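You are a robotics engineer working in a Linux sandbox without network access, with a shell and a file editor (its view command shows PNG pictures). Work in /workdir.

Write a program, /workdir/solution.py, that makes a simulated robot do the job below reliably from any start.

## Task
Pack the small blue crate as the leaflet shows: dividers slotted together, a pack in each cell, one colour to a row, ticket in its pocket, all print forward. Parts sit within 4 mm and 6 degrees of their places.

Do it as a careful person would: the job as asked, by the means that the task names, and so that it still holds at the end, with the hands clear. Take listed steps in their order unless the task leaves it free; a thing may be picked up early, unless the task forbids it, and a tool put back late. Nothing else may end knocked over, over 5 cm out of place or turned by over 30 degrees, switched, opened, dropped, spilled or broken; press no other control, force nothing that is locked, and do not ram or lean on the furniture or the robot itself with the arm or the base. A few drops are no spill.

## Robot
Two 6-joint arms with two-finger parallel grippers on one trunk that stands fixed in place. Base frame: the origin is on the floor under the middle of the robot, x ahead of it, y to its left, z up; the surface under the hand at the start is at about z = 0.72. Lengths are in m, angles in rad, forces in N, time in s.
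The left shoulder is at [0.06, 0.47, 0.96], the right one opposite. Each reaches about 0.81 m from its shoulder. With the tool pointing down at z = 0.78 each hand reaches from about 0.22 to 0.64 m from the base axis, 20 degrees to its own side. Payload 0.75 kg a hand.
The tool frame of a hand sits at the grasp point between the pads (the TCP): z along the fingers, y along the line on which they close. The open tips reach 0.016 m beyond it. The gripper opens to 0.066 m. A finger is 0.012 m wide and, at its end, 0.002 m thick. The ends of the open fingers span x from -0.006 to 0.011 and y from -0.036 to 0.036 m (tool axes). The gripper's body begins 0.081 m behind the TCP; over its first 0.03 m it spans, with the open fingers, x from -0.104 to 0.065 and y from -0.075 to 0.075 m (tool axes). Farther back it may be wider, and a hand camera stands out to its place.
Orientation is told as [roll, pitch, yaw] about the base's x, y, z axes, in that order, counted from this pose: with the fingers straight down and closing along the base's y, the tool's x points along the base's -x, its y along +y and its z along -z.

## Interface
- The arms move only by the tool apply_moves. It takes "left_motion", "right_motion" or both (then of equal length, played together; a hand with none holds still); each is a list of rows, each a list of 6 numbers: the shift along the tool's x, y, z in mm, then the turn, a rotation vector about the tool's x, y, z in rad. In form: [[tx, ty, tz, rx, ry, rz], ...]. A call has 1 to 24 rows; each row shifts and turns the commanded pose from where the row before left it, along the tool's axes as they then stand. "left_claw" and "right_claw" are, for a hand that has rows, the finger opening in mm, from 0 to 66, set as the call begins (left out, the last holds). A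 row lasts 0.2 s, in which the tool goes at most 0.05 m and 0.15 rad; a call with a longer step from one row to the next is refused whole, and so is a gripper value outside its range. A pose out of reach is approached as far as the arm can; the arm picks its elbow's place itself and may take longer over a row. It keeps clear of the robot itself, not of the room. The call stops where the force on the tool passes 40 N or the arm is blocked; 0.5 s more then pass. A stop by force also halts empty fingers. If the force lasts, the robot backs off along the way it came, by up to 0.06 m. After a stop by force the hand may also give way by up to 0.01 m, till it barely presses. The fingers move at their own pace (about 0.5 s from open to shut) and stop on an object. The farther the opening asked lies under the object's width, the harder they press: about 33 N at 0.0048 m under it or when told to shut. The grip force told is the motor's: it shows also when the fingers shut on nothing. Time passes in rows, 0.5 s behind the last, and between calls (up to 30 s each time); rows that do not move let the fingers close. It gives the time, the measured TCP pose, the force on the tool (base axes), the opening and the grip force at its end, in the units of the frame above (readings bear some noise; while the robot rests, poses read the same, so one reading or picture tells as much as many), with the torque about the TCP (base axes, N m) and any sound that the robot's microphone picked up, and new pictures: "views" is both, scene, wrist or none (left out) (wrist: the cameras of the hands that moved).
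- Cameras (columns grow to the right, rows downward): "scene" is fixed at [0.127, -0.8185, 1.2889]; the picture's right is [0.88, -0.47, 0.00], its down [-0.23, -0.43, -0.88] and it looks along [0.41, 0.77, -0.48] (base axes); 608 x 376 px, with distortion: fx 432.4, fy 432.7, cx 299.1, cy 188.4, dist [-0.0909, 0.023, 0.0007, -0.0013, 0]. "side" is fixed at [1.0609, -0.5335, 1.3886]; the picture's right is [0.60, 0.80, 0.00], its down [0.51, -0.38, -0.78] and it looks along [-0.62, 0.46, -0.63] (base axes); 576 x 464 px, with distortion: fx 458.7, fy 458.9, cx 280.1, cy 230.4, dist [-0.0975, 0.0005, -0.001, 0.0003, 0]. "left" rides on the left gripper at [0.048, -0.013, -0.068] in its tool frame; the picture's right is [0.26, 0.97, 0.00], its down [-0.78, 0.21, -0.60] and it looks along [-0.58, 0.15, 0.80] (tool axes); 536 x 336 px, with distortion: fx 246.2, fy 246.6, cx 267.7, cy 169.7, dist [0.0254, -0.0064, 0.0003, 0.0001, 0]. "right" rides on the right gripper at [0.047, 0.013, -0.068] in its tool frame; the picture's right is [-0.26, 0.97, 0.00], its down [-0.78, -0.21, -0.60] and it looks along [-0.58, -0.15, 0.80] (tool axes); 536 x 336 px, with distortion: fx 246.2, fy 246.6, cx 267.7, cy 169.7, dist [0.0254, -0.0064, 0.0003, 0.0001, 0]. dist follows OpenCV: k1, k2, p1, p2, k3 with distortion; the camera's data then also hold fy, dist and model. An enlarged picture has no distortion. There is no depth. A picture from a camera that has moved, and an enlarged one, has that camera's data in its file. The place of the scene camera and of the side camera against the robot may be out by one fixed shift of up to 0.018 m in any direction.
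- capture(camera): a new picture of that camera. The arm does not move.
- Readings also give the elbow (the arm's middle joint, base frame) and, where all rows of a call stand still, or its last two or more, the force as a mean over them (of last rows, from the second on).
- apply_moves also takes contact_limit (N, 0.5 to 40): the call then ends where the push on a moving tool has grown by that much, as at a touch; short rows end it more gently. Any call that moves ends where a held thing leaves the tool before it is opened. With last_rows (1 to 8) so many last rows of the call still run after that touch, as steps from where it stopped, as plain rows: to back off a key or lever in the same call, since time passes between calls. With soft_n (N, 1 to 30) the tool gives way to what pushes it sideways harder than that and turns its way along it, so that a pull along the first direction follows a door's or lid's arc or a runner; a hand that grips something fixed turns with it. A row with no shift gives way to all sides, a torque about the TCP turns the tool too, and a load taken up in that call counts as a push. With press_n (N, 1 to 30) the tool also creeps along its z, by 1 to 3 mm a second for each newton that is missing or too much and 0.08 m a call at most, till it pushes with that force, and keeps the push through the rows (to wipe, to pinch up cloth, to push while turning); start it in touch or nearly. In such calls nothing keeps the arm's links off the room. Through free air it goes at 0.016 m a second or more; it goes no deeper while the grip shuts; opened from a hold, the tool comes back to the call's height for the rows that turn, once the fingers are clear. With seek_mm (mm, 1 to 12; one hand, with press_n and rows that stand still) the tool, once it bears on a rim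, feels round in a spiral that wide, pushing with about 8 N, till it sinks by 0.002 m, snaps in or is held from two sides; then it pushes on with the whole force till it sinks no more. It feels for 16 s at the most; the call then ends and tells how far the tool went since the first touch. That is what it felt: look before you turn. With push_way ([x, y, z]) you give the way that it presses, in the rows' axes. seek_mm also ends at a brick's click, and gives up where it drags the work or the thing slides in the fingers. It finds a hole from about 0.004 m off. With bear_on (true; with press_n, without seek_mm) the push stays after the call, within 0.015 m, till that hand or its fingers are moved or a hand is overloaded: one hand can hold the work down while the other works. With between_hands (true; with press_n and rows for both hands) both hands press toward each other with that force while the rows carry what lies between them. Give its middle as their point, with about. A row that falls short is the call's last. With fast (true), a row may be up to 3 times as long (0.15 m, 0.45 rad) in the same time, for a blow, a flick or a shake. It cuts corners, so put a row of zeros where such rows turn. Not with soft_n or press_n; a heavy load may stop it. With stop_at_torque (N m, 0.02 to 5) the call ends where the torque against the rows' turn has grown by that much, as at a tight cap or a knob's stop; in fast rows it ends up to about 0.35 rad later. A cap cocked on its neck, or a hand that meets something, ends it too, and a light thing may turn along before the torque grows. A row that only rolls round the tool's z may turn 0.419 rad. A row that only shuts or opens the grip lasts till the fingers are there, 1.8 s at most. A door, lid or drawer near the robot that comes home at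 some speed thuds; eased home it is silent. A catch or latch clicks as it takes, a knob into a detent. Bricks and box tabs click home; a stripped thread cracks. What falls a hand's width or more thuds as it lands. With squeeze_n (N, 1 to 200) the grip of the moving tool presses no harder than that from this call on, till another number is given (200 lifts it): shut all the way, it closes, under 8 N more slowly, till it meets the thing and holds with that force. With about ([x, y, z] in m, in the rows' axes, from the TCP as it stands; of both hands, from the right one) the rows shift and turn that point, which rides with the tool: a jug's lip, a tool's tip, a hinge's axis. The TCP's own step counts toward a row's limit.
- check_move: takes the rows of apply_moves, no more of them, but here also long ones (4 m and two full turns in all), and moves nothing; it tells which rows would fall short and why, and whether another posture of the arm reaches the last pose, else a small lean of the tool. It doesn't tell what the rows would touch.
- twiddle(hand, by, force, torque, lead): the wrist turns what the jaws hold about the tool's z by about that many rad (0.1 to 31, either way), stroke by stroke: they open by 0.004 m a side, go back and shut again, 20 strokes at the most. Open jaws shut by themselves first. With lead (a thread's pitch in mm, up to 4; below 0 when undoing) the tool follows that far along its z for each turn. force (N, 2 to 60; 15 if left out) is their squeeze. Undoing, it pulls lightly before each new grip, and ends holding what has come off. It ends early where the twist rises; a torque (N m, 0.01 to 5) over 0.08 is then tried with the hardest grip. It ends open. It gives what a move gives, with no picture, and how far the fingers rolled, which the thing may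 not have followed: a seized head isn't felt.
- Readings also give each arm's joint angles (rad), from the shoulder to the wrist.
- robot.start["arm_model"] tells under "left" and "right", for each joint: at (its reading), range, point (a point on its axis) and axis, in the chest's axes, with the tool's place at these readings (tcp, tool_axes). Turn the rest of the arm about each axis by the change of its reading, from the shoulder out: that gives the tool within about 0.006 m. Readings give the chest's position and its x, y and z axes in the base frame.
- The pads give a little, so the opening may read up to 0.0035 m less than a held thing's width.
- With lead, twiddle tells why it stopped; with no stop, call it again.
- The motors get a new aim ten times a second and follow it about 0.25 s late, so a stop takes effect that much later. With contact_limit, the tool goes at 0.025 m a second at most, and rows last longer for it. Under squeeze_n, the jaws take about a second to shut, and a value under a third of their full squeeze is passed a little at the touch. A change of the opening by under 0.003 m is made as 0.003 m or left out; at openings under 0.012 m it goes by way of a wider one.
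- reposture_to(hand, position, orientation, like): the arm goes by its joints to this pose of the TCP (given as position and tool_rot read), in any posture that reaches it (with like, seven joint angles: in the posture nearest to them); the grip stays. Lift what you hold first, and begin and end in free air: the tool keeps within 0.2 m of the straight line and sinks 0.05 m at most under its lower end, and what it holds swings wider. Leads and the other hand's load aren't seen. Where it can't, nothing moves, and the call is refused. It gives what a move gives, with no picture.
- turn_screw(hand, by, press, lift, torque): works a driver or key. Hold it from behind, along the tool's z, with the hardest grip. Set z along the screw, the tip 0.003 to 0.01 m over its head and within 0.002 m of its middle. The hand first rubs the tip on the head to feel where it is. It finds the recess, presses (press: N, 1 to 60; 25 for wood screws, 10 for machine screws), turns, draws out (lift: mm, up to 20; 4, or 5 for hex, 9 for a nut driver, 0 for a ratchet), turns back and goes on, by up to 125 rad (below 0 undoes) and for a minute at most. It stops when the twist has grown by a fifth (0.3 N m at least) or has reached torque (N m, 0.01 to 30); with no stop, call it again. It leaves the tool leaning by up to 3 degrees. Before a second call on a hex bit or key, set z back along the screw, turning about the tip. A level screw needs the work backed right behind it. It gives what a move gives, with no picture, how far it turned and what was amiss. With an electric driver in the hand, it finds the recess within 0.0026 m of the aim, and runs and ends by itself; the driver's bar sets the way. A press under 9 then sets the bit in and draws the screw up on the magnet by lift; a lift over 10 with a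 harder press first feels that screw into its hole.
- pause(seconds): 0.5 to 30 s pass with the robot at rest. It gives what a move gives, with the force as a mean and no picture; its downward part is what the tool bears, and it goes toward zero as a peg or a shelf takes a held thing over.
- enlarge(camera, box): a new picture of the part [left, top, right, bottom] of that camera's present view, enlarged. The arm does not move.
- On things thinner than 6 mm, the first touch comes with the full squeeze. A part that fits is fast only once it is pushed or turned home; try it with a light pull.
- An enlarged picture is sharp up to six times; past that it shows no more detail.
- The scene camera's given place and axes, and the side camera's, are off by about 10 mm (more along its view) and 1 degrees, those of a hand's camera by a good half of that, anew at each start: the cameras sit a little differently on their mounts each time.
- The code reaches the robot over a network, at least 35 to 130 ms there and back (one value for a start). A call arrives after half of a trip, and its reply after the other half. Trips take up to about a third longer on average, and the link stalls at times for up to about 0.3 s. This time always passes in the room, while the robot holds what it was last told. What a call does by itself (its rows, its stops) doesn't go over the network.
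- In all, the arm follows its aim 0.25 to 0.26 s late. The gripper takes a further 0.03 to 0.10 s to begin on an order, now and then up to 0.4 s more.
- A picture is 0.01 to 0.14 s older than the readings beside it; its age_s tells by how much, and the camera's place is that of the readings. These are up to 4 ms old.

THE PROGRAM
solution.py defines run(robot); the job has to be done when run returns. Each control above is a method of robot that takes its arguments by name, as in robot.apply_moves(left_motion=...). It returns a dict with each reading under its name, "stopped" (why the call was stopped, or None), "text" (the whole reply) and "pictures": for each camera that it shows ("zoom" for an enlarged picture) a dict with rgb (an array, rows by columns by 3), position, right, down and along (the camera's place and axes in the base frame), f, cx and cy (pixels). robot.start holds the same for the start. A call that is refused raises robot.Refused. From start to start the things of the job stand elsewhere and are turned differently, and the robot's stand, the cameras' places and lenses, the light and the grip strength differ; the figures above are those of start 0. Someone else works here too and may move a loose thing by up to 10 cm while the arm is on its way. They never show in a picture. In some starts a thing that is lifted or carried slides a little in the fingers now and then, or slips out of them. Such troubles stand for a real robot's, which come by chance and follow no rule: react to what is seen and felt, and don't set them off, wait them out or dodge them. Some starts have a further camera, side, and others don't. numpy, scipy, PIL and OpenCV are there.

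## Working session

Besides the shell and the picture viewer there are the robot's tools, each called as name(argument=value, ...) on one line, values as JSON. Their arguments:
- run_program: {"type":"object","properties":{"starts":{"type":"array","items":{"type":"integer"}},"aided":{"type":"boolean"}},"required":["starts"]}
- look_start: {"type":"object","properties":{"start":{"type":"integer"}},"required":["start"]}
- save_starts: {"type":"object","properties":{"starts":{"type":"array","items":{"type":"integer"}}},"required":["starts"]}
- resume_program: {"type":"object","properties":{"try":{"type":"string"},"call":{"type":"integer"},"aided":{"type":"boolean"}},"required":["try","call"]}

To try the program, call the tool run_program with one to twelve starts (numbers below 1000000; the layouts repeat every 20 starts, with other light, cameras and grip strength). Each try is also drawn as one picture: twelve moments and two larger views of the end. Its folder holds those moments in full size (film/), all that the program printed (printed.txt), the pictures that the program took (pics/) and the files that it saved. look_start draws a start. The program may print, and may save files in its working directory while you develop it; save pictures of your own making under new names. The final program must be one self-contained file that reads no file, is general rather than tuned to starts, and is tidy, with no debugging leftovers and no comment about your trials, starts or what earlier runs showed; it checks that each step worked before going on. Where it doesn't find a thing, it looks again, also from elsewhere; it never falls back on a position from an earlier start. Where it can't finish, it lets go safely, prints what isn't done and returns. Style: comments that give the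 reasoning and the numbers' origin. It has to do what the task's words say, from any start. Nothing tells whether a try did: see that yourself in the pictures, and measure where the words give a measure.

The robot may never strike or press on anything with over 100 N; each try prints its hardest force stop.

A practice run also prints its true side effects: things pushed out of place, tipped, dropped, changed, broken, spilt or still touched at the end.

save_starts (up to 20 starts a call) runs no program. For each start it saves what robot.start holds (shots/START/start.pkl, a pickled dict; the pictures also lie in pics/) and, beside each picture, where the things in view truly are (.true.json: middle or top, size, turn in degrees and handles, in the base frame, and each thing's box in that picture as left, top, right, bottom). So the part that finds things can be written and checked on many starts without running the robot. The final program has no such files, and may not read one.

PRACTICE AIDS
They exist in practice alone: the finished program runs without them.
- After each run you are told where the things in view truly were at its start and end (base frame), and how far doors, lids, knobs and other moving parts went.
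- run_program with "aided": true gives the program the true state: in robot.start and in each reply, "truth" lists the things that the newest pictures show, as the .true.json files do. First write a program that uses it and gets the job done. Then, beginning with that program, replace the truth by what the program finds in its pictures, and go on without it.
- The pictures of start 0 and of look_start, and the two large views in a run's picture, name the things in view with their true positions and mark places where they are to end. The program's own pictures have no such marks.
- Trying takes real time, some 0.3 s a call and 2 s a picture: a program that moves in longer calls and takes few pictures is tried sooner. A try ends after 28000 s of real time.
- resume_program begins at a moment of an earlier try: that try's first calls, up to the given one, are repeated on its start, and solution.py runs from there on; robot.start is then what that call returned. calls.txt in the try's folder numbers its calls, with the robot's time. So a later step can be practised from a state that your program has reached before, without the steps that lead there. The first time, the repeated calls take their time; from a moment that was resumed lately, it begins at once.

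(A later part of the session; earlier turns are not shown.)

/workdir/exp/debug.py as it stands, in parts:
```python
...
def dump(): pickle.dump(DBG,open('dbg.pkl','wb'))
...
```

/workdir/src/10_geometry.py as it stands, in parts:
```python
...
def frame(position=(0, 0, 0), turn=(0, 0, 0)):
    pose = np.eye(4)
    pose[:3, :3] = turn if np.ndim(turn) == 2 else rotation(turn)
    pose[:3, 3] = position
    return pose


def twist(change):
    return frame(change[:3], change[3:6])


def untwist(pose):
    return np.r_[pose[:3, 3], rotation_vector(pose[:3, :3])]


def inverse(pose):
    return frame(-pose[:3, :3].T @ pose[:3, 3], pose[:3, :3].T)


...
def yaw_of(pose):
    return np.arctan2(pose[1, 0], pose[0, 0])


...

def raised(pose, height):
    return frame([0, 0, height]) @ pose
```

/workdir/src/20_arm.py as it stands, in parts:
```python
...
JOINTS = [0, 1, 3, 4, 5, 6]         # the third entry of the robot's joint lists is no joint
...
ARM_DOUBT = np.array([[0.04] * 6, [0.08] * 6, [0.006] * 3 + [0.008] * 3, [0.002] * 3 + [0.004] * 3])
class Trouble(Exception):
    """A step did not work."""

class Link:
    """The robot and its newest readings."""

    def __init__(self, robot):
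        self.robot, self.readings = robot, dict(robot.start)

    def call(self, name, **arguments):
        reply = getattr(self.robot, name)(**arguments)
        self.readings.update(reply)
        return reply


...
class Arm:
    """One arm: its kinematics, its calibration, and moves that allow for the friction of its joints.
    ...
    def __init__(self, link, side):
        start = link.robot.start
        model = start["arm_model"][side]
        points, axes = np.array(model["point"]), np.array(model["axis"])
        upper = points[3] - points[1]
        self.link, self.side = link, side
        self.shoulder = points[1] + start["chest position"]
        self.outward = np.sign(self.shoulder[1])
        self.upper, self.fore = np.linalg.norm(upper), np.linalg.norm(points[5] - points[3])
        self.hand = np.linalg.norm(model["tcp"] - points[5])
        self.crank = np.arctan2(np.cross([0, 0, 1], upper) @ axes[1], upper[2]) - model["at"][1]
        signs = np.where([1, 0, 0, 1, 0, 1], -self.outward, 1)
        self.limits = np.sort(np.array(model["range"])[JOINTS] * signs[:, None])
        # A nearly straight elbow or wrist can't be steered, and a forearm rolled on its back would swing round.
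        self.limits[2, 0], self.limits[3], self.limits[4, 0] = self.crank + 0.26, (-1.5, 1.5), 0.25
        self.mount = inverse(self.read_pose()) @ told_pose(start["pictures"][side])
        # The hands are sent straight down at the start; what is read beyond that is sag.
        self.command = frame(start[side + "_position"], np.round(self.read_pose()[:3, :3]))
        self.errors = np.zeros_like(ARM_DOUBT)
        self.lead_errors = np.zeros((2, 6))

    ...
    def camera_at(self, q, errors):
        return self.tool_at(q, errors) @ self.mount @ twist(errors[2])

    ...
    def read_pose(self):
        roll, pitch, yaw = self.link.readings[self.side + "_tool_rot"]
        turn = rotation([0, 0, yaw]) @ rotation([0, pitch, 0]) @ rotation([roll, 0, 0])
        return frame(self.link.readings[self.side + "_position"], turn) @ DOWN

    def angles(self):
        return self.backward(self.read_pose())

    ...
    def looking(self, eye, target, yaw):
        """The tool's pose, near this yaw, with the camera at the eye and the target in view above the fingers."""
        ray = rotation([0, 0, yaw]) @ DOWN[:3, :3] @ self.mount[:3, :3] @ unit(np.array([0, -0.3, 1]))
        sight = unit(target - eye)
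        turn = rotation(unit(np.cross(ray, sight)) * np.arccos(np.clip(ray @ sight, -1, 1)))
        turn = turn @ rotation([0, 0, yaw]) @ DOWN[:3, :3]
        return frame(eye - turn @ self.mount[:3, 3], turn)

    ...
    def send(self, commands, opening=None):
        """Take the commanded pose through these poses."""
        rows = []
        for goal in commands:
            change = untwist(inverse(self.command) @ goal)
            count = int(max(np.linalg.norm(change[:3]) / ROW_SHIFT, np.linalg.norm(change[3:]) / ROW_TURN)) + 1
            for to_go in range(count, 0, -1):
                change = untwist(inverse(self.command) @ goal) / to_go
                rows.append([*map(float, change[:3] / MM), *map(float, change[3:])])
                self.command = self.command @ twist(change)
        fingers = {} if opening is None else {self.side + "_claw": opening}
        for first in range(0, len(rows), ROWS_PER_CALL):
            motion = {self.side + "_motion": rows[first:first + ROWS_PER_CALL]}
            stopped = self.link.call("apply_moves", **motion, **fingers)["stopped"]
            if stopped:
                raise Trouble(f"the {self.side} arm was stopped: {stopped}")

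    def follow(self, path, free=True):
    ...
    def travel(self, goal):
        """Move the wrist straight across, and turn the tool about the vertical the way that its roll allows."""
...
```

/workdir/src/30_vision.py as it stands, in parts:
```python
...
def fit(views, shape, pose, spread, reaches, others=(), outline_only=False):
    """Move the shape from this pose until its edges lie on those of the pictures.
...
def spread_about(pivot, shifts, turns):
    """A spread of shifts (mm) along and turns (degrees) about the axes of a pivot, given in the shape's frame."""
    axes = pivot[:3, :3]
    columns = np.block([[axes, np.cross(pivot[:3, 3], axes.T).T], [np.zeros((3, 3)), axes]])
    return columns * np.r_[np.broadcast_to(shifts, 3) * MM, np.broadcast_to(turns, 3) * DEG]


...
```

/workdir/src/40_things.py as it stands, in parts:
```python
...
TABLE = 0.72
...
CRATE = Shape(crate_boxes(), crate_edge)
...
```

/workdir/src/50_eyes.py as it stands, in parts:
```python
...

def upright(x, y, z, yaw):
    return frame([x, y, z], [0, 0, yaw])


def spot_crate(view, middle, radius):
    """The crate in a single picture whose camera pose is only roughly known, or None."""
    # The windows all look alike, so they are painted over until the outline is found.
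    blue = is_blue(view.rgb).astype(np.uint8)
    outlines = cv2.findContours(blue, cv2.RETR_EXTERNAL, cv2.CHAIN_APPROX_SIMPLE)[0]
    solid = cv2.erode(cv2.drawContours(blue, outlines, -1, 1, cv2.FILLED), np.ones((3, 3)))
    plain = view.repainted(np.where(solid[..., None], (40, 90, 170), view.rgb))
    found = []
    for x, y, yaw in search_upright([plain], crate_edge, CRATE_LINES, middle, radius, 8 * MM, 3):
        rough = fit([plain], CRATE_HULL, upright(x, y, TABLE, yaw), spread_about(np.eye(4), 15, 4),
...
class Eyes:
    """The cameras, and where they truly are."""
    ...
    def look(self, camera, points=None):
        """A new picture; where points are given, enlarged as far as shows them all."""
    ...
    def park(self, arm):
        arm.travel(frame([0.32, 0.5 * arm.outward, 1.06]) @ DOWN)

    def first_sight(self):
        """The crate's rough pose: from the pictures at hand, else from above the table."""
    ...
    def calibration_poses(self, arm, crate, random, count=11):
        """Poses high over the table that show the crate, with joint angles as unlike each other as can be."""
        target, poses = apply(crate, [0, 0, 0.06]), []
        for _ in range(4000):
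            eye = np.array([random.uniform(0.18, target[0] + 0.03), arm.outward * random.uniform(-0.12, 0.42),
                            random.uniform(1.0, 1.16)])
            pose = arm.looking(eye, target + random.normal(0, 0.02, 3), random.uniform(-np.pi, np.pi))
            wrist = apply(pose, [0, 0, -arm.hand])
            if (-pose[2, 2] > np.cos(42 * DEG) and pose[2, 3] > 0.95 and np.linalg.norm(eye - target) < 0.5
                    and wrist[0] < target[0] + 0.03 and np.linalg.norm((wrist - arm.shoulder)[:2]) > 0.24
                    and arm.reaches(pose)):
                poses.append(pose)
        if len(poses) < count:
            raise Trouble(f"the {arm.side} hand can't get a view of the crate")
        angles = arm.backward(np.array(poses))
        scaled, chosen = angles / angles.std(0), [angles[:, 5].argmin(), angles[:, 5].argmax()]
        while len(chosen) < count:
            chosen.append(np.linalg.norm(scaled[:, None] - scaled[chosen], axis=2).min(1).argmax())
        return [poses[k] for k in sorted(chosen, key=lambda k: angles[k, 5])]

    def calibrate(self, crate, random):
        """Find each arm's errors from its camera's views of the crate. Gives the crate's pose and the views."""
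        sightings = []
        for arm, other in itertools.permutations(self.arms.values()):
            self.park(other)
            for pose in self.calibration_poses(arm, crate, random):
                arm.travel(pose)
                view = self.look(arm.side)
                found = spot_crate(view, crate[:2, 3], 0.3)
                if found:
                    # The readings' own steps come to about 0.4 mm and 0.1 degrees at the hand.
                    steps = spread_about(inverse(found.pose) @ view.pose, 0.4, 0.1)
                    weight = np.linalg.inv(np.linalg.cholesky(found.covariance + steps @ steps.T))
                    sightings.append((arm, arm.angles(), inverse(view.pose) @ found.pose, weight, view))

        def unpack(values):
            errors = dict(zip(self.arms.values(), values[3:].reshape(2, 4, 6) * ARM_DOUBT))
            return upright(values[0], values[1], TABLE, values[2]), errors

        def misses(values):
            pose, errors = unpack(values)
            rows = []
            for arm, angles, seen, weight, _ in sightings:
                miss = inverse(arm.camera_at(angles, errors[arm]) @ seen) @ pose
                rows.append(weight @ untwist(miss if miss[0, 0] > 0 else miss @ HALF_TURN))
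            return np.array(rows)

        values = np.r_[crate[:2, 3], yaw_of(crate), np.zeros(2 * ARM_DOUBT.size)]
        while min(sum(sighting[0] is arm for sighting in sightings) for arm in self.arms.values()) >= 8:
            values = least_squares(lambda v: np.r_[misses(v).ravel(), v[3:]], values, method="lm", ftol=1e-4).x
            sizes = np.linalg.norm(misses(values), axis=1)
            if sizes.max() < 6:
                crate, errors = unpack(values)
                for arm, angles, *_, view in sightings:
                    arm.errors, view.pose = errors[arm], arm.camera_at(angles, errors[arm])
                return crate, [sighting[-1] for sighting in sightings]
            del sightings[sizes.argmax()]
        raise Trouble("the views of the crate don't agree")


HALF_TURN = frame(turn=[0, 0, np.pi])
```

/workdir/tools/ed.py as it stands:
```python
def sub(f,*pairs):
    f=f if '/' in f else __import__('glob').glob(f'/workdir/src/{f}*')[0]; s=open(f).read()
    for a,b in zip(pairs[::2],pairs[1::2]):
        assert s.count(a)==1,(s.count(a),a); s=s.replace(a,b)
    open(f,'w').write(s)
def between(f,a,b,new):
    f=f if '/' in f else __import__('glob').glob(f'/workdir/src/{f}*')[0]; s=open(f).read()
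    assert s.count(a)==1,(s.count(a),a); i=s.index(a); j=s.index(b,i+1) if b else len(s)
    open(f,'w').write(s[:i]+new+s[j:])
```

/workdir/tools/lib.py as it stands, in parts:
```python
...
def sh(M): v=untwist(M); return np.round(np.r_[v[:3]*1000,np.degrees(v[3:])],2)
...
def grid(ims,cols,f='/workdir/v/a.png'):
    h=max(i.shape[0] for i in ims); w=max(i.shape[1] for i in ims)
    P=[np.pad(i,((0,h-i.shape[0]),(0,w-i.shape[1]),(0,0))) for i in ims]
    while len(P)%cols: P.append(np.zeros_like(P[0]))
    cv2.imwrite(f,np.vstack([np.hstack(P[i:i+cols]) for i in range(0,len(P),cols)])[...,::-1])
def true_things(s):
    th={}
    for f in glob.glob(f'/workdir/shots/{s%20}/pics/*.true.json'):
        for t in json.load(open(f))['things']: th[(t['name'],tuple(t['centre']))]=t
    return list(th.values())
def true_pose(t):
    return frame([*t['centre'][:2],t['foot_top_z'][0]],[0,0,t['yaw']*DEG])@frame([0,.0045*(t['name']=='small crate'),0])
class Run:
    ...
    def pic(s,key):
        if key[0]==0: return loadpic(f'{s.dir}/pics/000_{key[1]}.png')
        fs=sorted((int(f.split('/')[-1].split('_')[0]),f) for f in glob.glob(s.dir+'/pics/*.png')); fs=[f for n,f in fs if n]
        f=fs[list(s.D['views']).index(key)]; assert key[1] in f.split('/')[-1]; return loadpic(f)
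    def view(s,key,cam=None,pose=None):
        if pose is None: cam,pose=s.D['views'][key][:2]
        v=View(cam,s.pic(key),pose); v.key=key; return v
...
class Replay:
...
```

View /workdir/v/a.png

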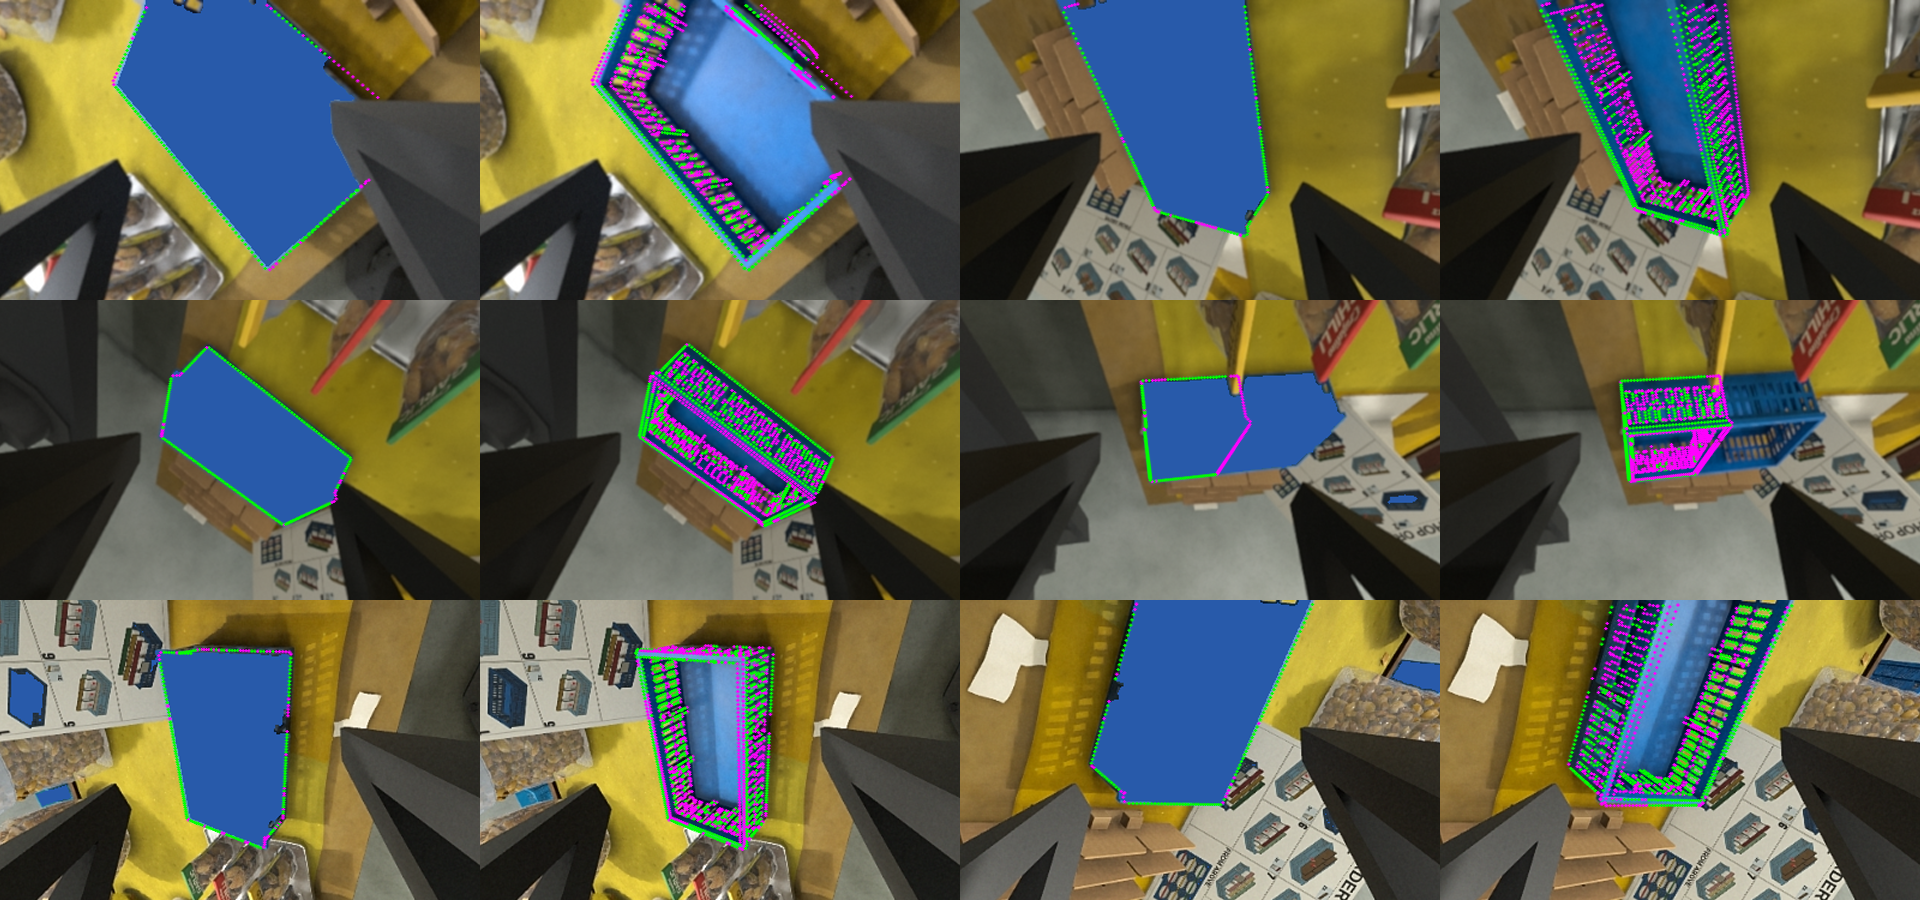

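```bash
cd /workdir/tools && python - <<'E'
from ed import *
between('50','    def calibrate(self','HALF_TURN = frame','''    def calibrate(self, crate, random):
        """Find each arm's errors from its camera's views of the crate; gives the crate's pose."""
        shots = []
        for arm, other in itertools.permutations(self.arms.values()):
            self.park(other)
            for pose in self.calibration_poses(arm, crate, random):
                arm.travel(pose)
                shots.append(Shot(self.look(arm.side), arm, arm.angles()))
        # Alone, a view can be out by a window's width. Together they place each camera well enough to rule that out.
        crate, _ = self.adjust(crate, shots, [spot_crate(shot.view, crate[:2, 3], 0.3) for shot in shots], 1)
        for doubt, reaches in ((0.3, (6, 4, 2)), (0.1, (4, 2)), (0, (3, 2))):
            # Only the pocket tells the crate's front from its back.
            ways = [(pose, [fit_camera(shot.view, pose, 0.7 + 4 * doubt, reaches) for shot in shots])
                    for pose in (crate, crate @ HALF_TURN)]
            crate, found = max(ways, key=lambda way: sum(one.share for one in way[1]))
            crate, agreeing = self.adjust(crate, shots, found, doubt)
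        if min(agreeing.count(arm) for arm in self.arms.values()) < 9:
            raise Trouble("the views of the crate don't agree")
        return crate

    def adjust(self, crate, shots, found, doubt):
        """Set the arms' errors so that all views agree on the crate. Gives its pose and the arms of those that do."""
        sightings = []
        for shot, one in zip(shots, found):
            if one and one.count > 150:
                # The readings' own steps come to about 0.4 mm and 0.1 degrees at the hand.
                loose = np.c_[spread_about(inverse(one.pose) @ shot.view.pose, 0.4, 0.1),
                              spread_about(np.eye(4), 4 * doubt, 2 * doubt)]
                weight = np.linalg.inv(np.linalg.cholesky(one.covariance + loose @ loose.T))
                sightings.append((shot, inverse(shot.view.pose) @ facing_like(one.pose, crate), weight))

        def unpack(values):
            errors = dict(zip(self.arms.values(), values[3:].reshape(2, 4, 6) * ARM_DOUBT))
            return upright(values[0], values[1], TABLE, values[2]), errors

        def misses(values):
            pose, errors = unpack(values)
            return np.reshape([weight @ untwist(inverse(shot.arm.camera_at(shot.angles, errors[shot.arm]) @ seen) @ pose)
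                               for shot, seen, weight in sightings], (-1, 6))

        def tempered(values):
            rows = misses(values)
            squares = (rows ** 2).sum(1, keepdims=True) / 9 + 1e-9
            return np.r_[(rows * np.sqrt(np.log1p(squares) / squares)).ravel(), values[3:], values[:3] - first[:3]]

        first = np.r_[crate[:2, 3], yaw_of(crate), np.ravel([arm.errors / ARM_DOUBT for arm in self.arms.values()])]
        best = least_squares(tempered, first, ftol=1e-3).x
        crate, errors = unpack(best)
        for shot in shots:
            shot.arm.errors = errors[shot.arm]
            shot.view.pose = shot.arm.camera_at(shot.angles, shot.arm.errors)
        return crate, [shot.arm for (shot, *_), miss in zip(sightings, misses(best)) if np.linalg.norm(miss) < 4]


''')
sub('50','HALF_TURN = frame(turn=[0, 0, np.pi])\n','','''def upright(x, y, z, yaw):
    return frame([x, y, z], [0, 0, yaw])
''','''Shot = collections.namedtuple("Shot", "view arm angles")


def fit_camera(view, crate, doubt, reaches, others=()):
    """The crate as a camera sees it that may be off by so many mm, and by a quarter as many degrees."""
    return fit([view], CRATE, crate, spread_about(inverse(crate) @ view.pose, doubt, doubt / 4), reaches, others)
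''',"np.linalg.norm(eye - target) < 0.5","0.27 < np.linalg.norm(eye - target) < 0.5")
sub('10','def raised(','''def upright(x, y, z, yaw):
    return frame([x, y, z], [0, 0, yaw])


HALF_TURN = np.diag([-1.0, -1, 1, 1])


def facing_like(pose, other):
    """Of a pose and its half turn, the one that is nearer to another."""
    return pose if pose[:3, 0] @ other[:3, 0] > 0 else pose @ HALF_TURN


def raised(''')
sub('20',"[0, -0.3, 1]","[0, -0.24, 1]",
"""        self.limits = np.sort(np.array(model["range"])[JOINTS] * signs[:, None])
""","""        self.limits = np.sort(np.array(model["range"])[JOINTS] * signs[:, None]) + [0.05, -0.05]
""","""            stopped = self.link.call("apply_moves", **motion, **fingers)["stopped"]
            if stopped:
                raise Trouble(f"the {self.side} arm was stopped: {stopped}")
""","""            reply = self.link.call("apply_moves", **motion, **fingers)
            if reply["stopped"] or "out of reach" in reply["text"]:
                self.command = self.read_pose()
                raise Stopped(f"the {self.side} arm was stopped: {reply['stopped'] or 'out of reach'}")
""","class Link:",'''class Stopped(Trouble):
    """The robot cut a move short."""


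class Link:''')
E
cd ..; cat > tools/t3.py <<'E'
from lib import *
import lib
old=lib.least_squares; st={}
def ls(f,x,**k):
    r=old(f,x,**k); m=r.fun[:-51].reshape(-1,6); print('  ',np.linalg.norm(m,axis=1).round(1),r.nfev); st['x']=r.x; return r
lib.least_squares=ls
of=lib.fit_camera; S=[]
def fc(*a): F=of(*a); S.append(F.share); return F
lib.fit_camera=fc
for nm in sys.argv[1:]:
    st.clear(); R=Run(nm); L=Link(Replay(R)); arms={h:Arm(L,h) for h in('right','left')}; E=Eyes(L,arms); t=time.time()
    T=true_pose([t for t in true_things(R.start) if t['name']=='small crate'][0])
    try: C=E.calibrate(E.first_sight(),np.random.default_rng(0)); print(nm,sh(inverse(T)@C),time.time()-t,np.sum(S[-44:-22]).round(2),np.sum(S[-22:]).round(2),abs(st['x'][3:]).max())
    except Trouble as e: print(e)
E
python tools/t3.py 010_start45 010_start20 010_start23 010_start59 010_start82
```

```text
   [0.2 0.5 0.8 1.8 0.3 0.3 0.4 0.3 0.8 0.8 0.5 0.7 0.8 1.8 0.9 0.7 0.8 0.8 2.2 2.6 3.2 1.1] 6
   [0.6 0.3 0.6 0.9 0.4 0.6 0.4 0.3 0.6 0.3 0.9 0.6 0.9 0.9 1.1 1.4 0.3 1.  0.6 3.2 1.2 1.6] 4
   [0.8 0.3 0.8 0.9 0.4 0.7 0.6 0.4 1.  0.5 1.2 1.1 0.7 0.9 1.9 2.  0.4 1.2 0.9 2.1 1.1 1.9] 4
   [0.9 0.3 0.8 0.9 0.5 0.7 0.8 0.5 1.2 0.7 1.3 1.4 0.9 1.  2.1 2.1 0.5 1.7 1.  2.1 1.1 1.9] 4
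010_start45 [-3.69  6.02  0.    0.    0.    0.89] 22.103862285614014 12.44 11.57 1.7533885725827683
   [0.6 0.6 0.5 1.5 3.4 0.6 0.6 0.6 0.3 0.4 1.1 0.5 0.3 0.3 1.1 0.4 0.6 0.4 1.  3.1 0.2 0.4] 5
   [0.4 0.6 0.7 0.7 0.6 0.1 1.  0.7 0.4 0.4 0.4 0.5 0.3 0.4 0.8 0.2 0.4 0.4 0.3 0.3 0.2 0.4] 4
   [0.5 1.1 1.  1.1 0.8 0.2 1.6 0.8 0.4 0.6 0.6 0.6 0.4 0.7 1.3 0.2 0.6 0.5 0.7 0.4 0.4 0.6] 3
   [0.6 1.4 1.2 1.4 0.8 0.5 1.7 1.  0.5 0.7 0.6 0.7 0.4 0.9 1.5 0.4 0.7 0.5 1.  0.4 0.6 0.6] 3
010_start20 [ 2.48 -5.44  0.    0.    0.   -0.16] 23.62038803100586 13.85 13.4 1.553314820740996
   [0.4 0.6 0.6 0.4 2.7 2.4 0.2 0.3 0.6 1.4 0.4 0.3 1.5 1.  0.4 1.4 0.8 0.6 0.7 0.6 0.4] 11
   [0.3 0.6 0.6 0.6 0.5 0.4 0.6 0.6 0.4 0.4 0.2 0.6 0.8 0.7 0.7 0.5 0.8 1.7 0.9 1.4 0.6 0.6] 4
   [0.6 0.7 0.7 0.7 0.7 0.7 0.7 0.8 0.5 0.5 0.3 0.8 1.  0.9 1.1 0.8 1.  1.9 1.3 2.2 0.7 0.8] 3
   [0.9 0.8 0.8 0.8 0.7 1.  0.7 0.8 0.7 0.5 0.6 1.1 1.  1.1 1.2 0.9 1.  1.4 1.3 2.4 1.  0.8] 3
010_start23 [-0.18 -0.21  0.    0.    0.   -0.11] 21.9674072265625 13.61 13.11 1.2427997441540501
   [0.3 0.2 0.6 0.9 0.1 0.8 0.3 0.2 0.1 0.2 0.3 0.3 0.4 0.3 0.2 0.2 0.3 0.2 0.4 0.4 0.3] 6
   [0.4 0.3 0.4 0.3 0.2 0.1 0.6 0.3 0.2 0.2 0.3 0.6 0.6 0.4 0.4 0.5 0.6 0.4 0.7 0.5 0.4 0.3] 3
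   [0.6 0.4 0.7 0.4 0.4 0.2 0.8 0.5 0.2 0.4 0.5 0.8 0.8 0.6 0.5 0.8 0.7 0.7 1.  0.9 0.5 0.4] 3
   [0.7 0.5 0.8 0.5 0.5 0.3 0.9 0.5 0.2 0.5 0.7 0.8 0.9 0.7 0.5 0.9 0.7 1.  1.1 1.1 0.6 0.6] 3
010_start59 [1.02 0.99 0.   0.   0.   0.01] 21.37936806678772 13.46 12.77 1.5275245585493826
   [0.6 0.6 0.6 0.8 0.5 2.5 0.5 0.4 0.6 0.6 0.6 0.4 0.3 0.5 0.6 0.4 1.  0.6 1.1 0.5 0.9 0.5] 8
   [0.7 0.5 0.4 0.9 0.4 0.6 0.6 0.6 0.5 0.6 0.6 0.6 0.6 0.6 0.6 0.4 0.3 0.6 0.6 0.5 0.6 0.8] 3
   [0.6 0.9 0.6 1.  0.5 0.8 0.7 0.9 0.6 0.9 0.8 1.  0.8 0.7 0.6 0.5 0.4 0.7 0.8 0.6 0.9 0.8] 3
   [0.7 1.  0.8 1.  0.6 0.8 0.8 1.1 0.7 1.2 0.8 1.4 0.8 0.9 0.5 0.6 0.5 0.6 1.1 0.7 1.1 0.6] 3
010_start82 [2.36 5.51 0.   0.   0.   0.3 ] 24.2567036151886 13.78 13.25 2.3770355790988353
```

```bash
cd /workdir; cat > tools/t6.py <<'E'
from lib import *
out={}
for nm in ('010_start20','010_start23','010_start59','010_start82','010_start38'):
    R=Run(nm); L=Link(Replay(R)); arms={h:Arm(L,h) for h in('right','left')}; E=Eyes(L,arms)
    C=E.calibrate(E.first_sight(),np.random.default_rng(0)); T=true_pose([t for t in true_things(R.start) if t['name']=='small crate'][0])
    o=dict(C=C,things=[(t['name'],C@inverse(T)@true_pose(t)) for t in true_things(R.start)])
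    for h in('left','right'):
        o[h]=[]
        for k in R.D[h]+[R.D[h+'20']]:
            v=E.look(h); o[h].append((k,h,v.pose))
        o[h+'mount']=arms[h].mount@twist(arms[h].errors[2])
    out[nm]=o
pickle.dump(out,open('tools/survey.pkl','wb'))
ims=[]
for nm in('010_start23','010_start38'):
    for h in('left','right'): ims+=[Run(nm).pic(k[0])['rgb'] for k in out[nm][h][1:5]]
grid(ims,4)
E
python tools/t6.py
```

```text
(no output)
```

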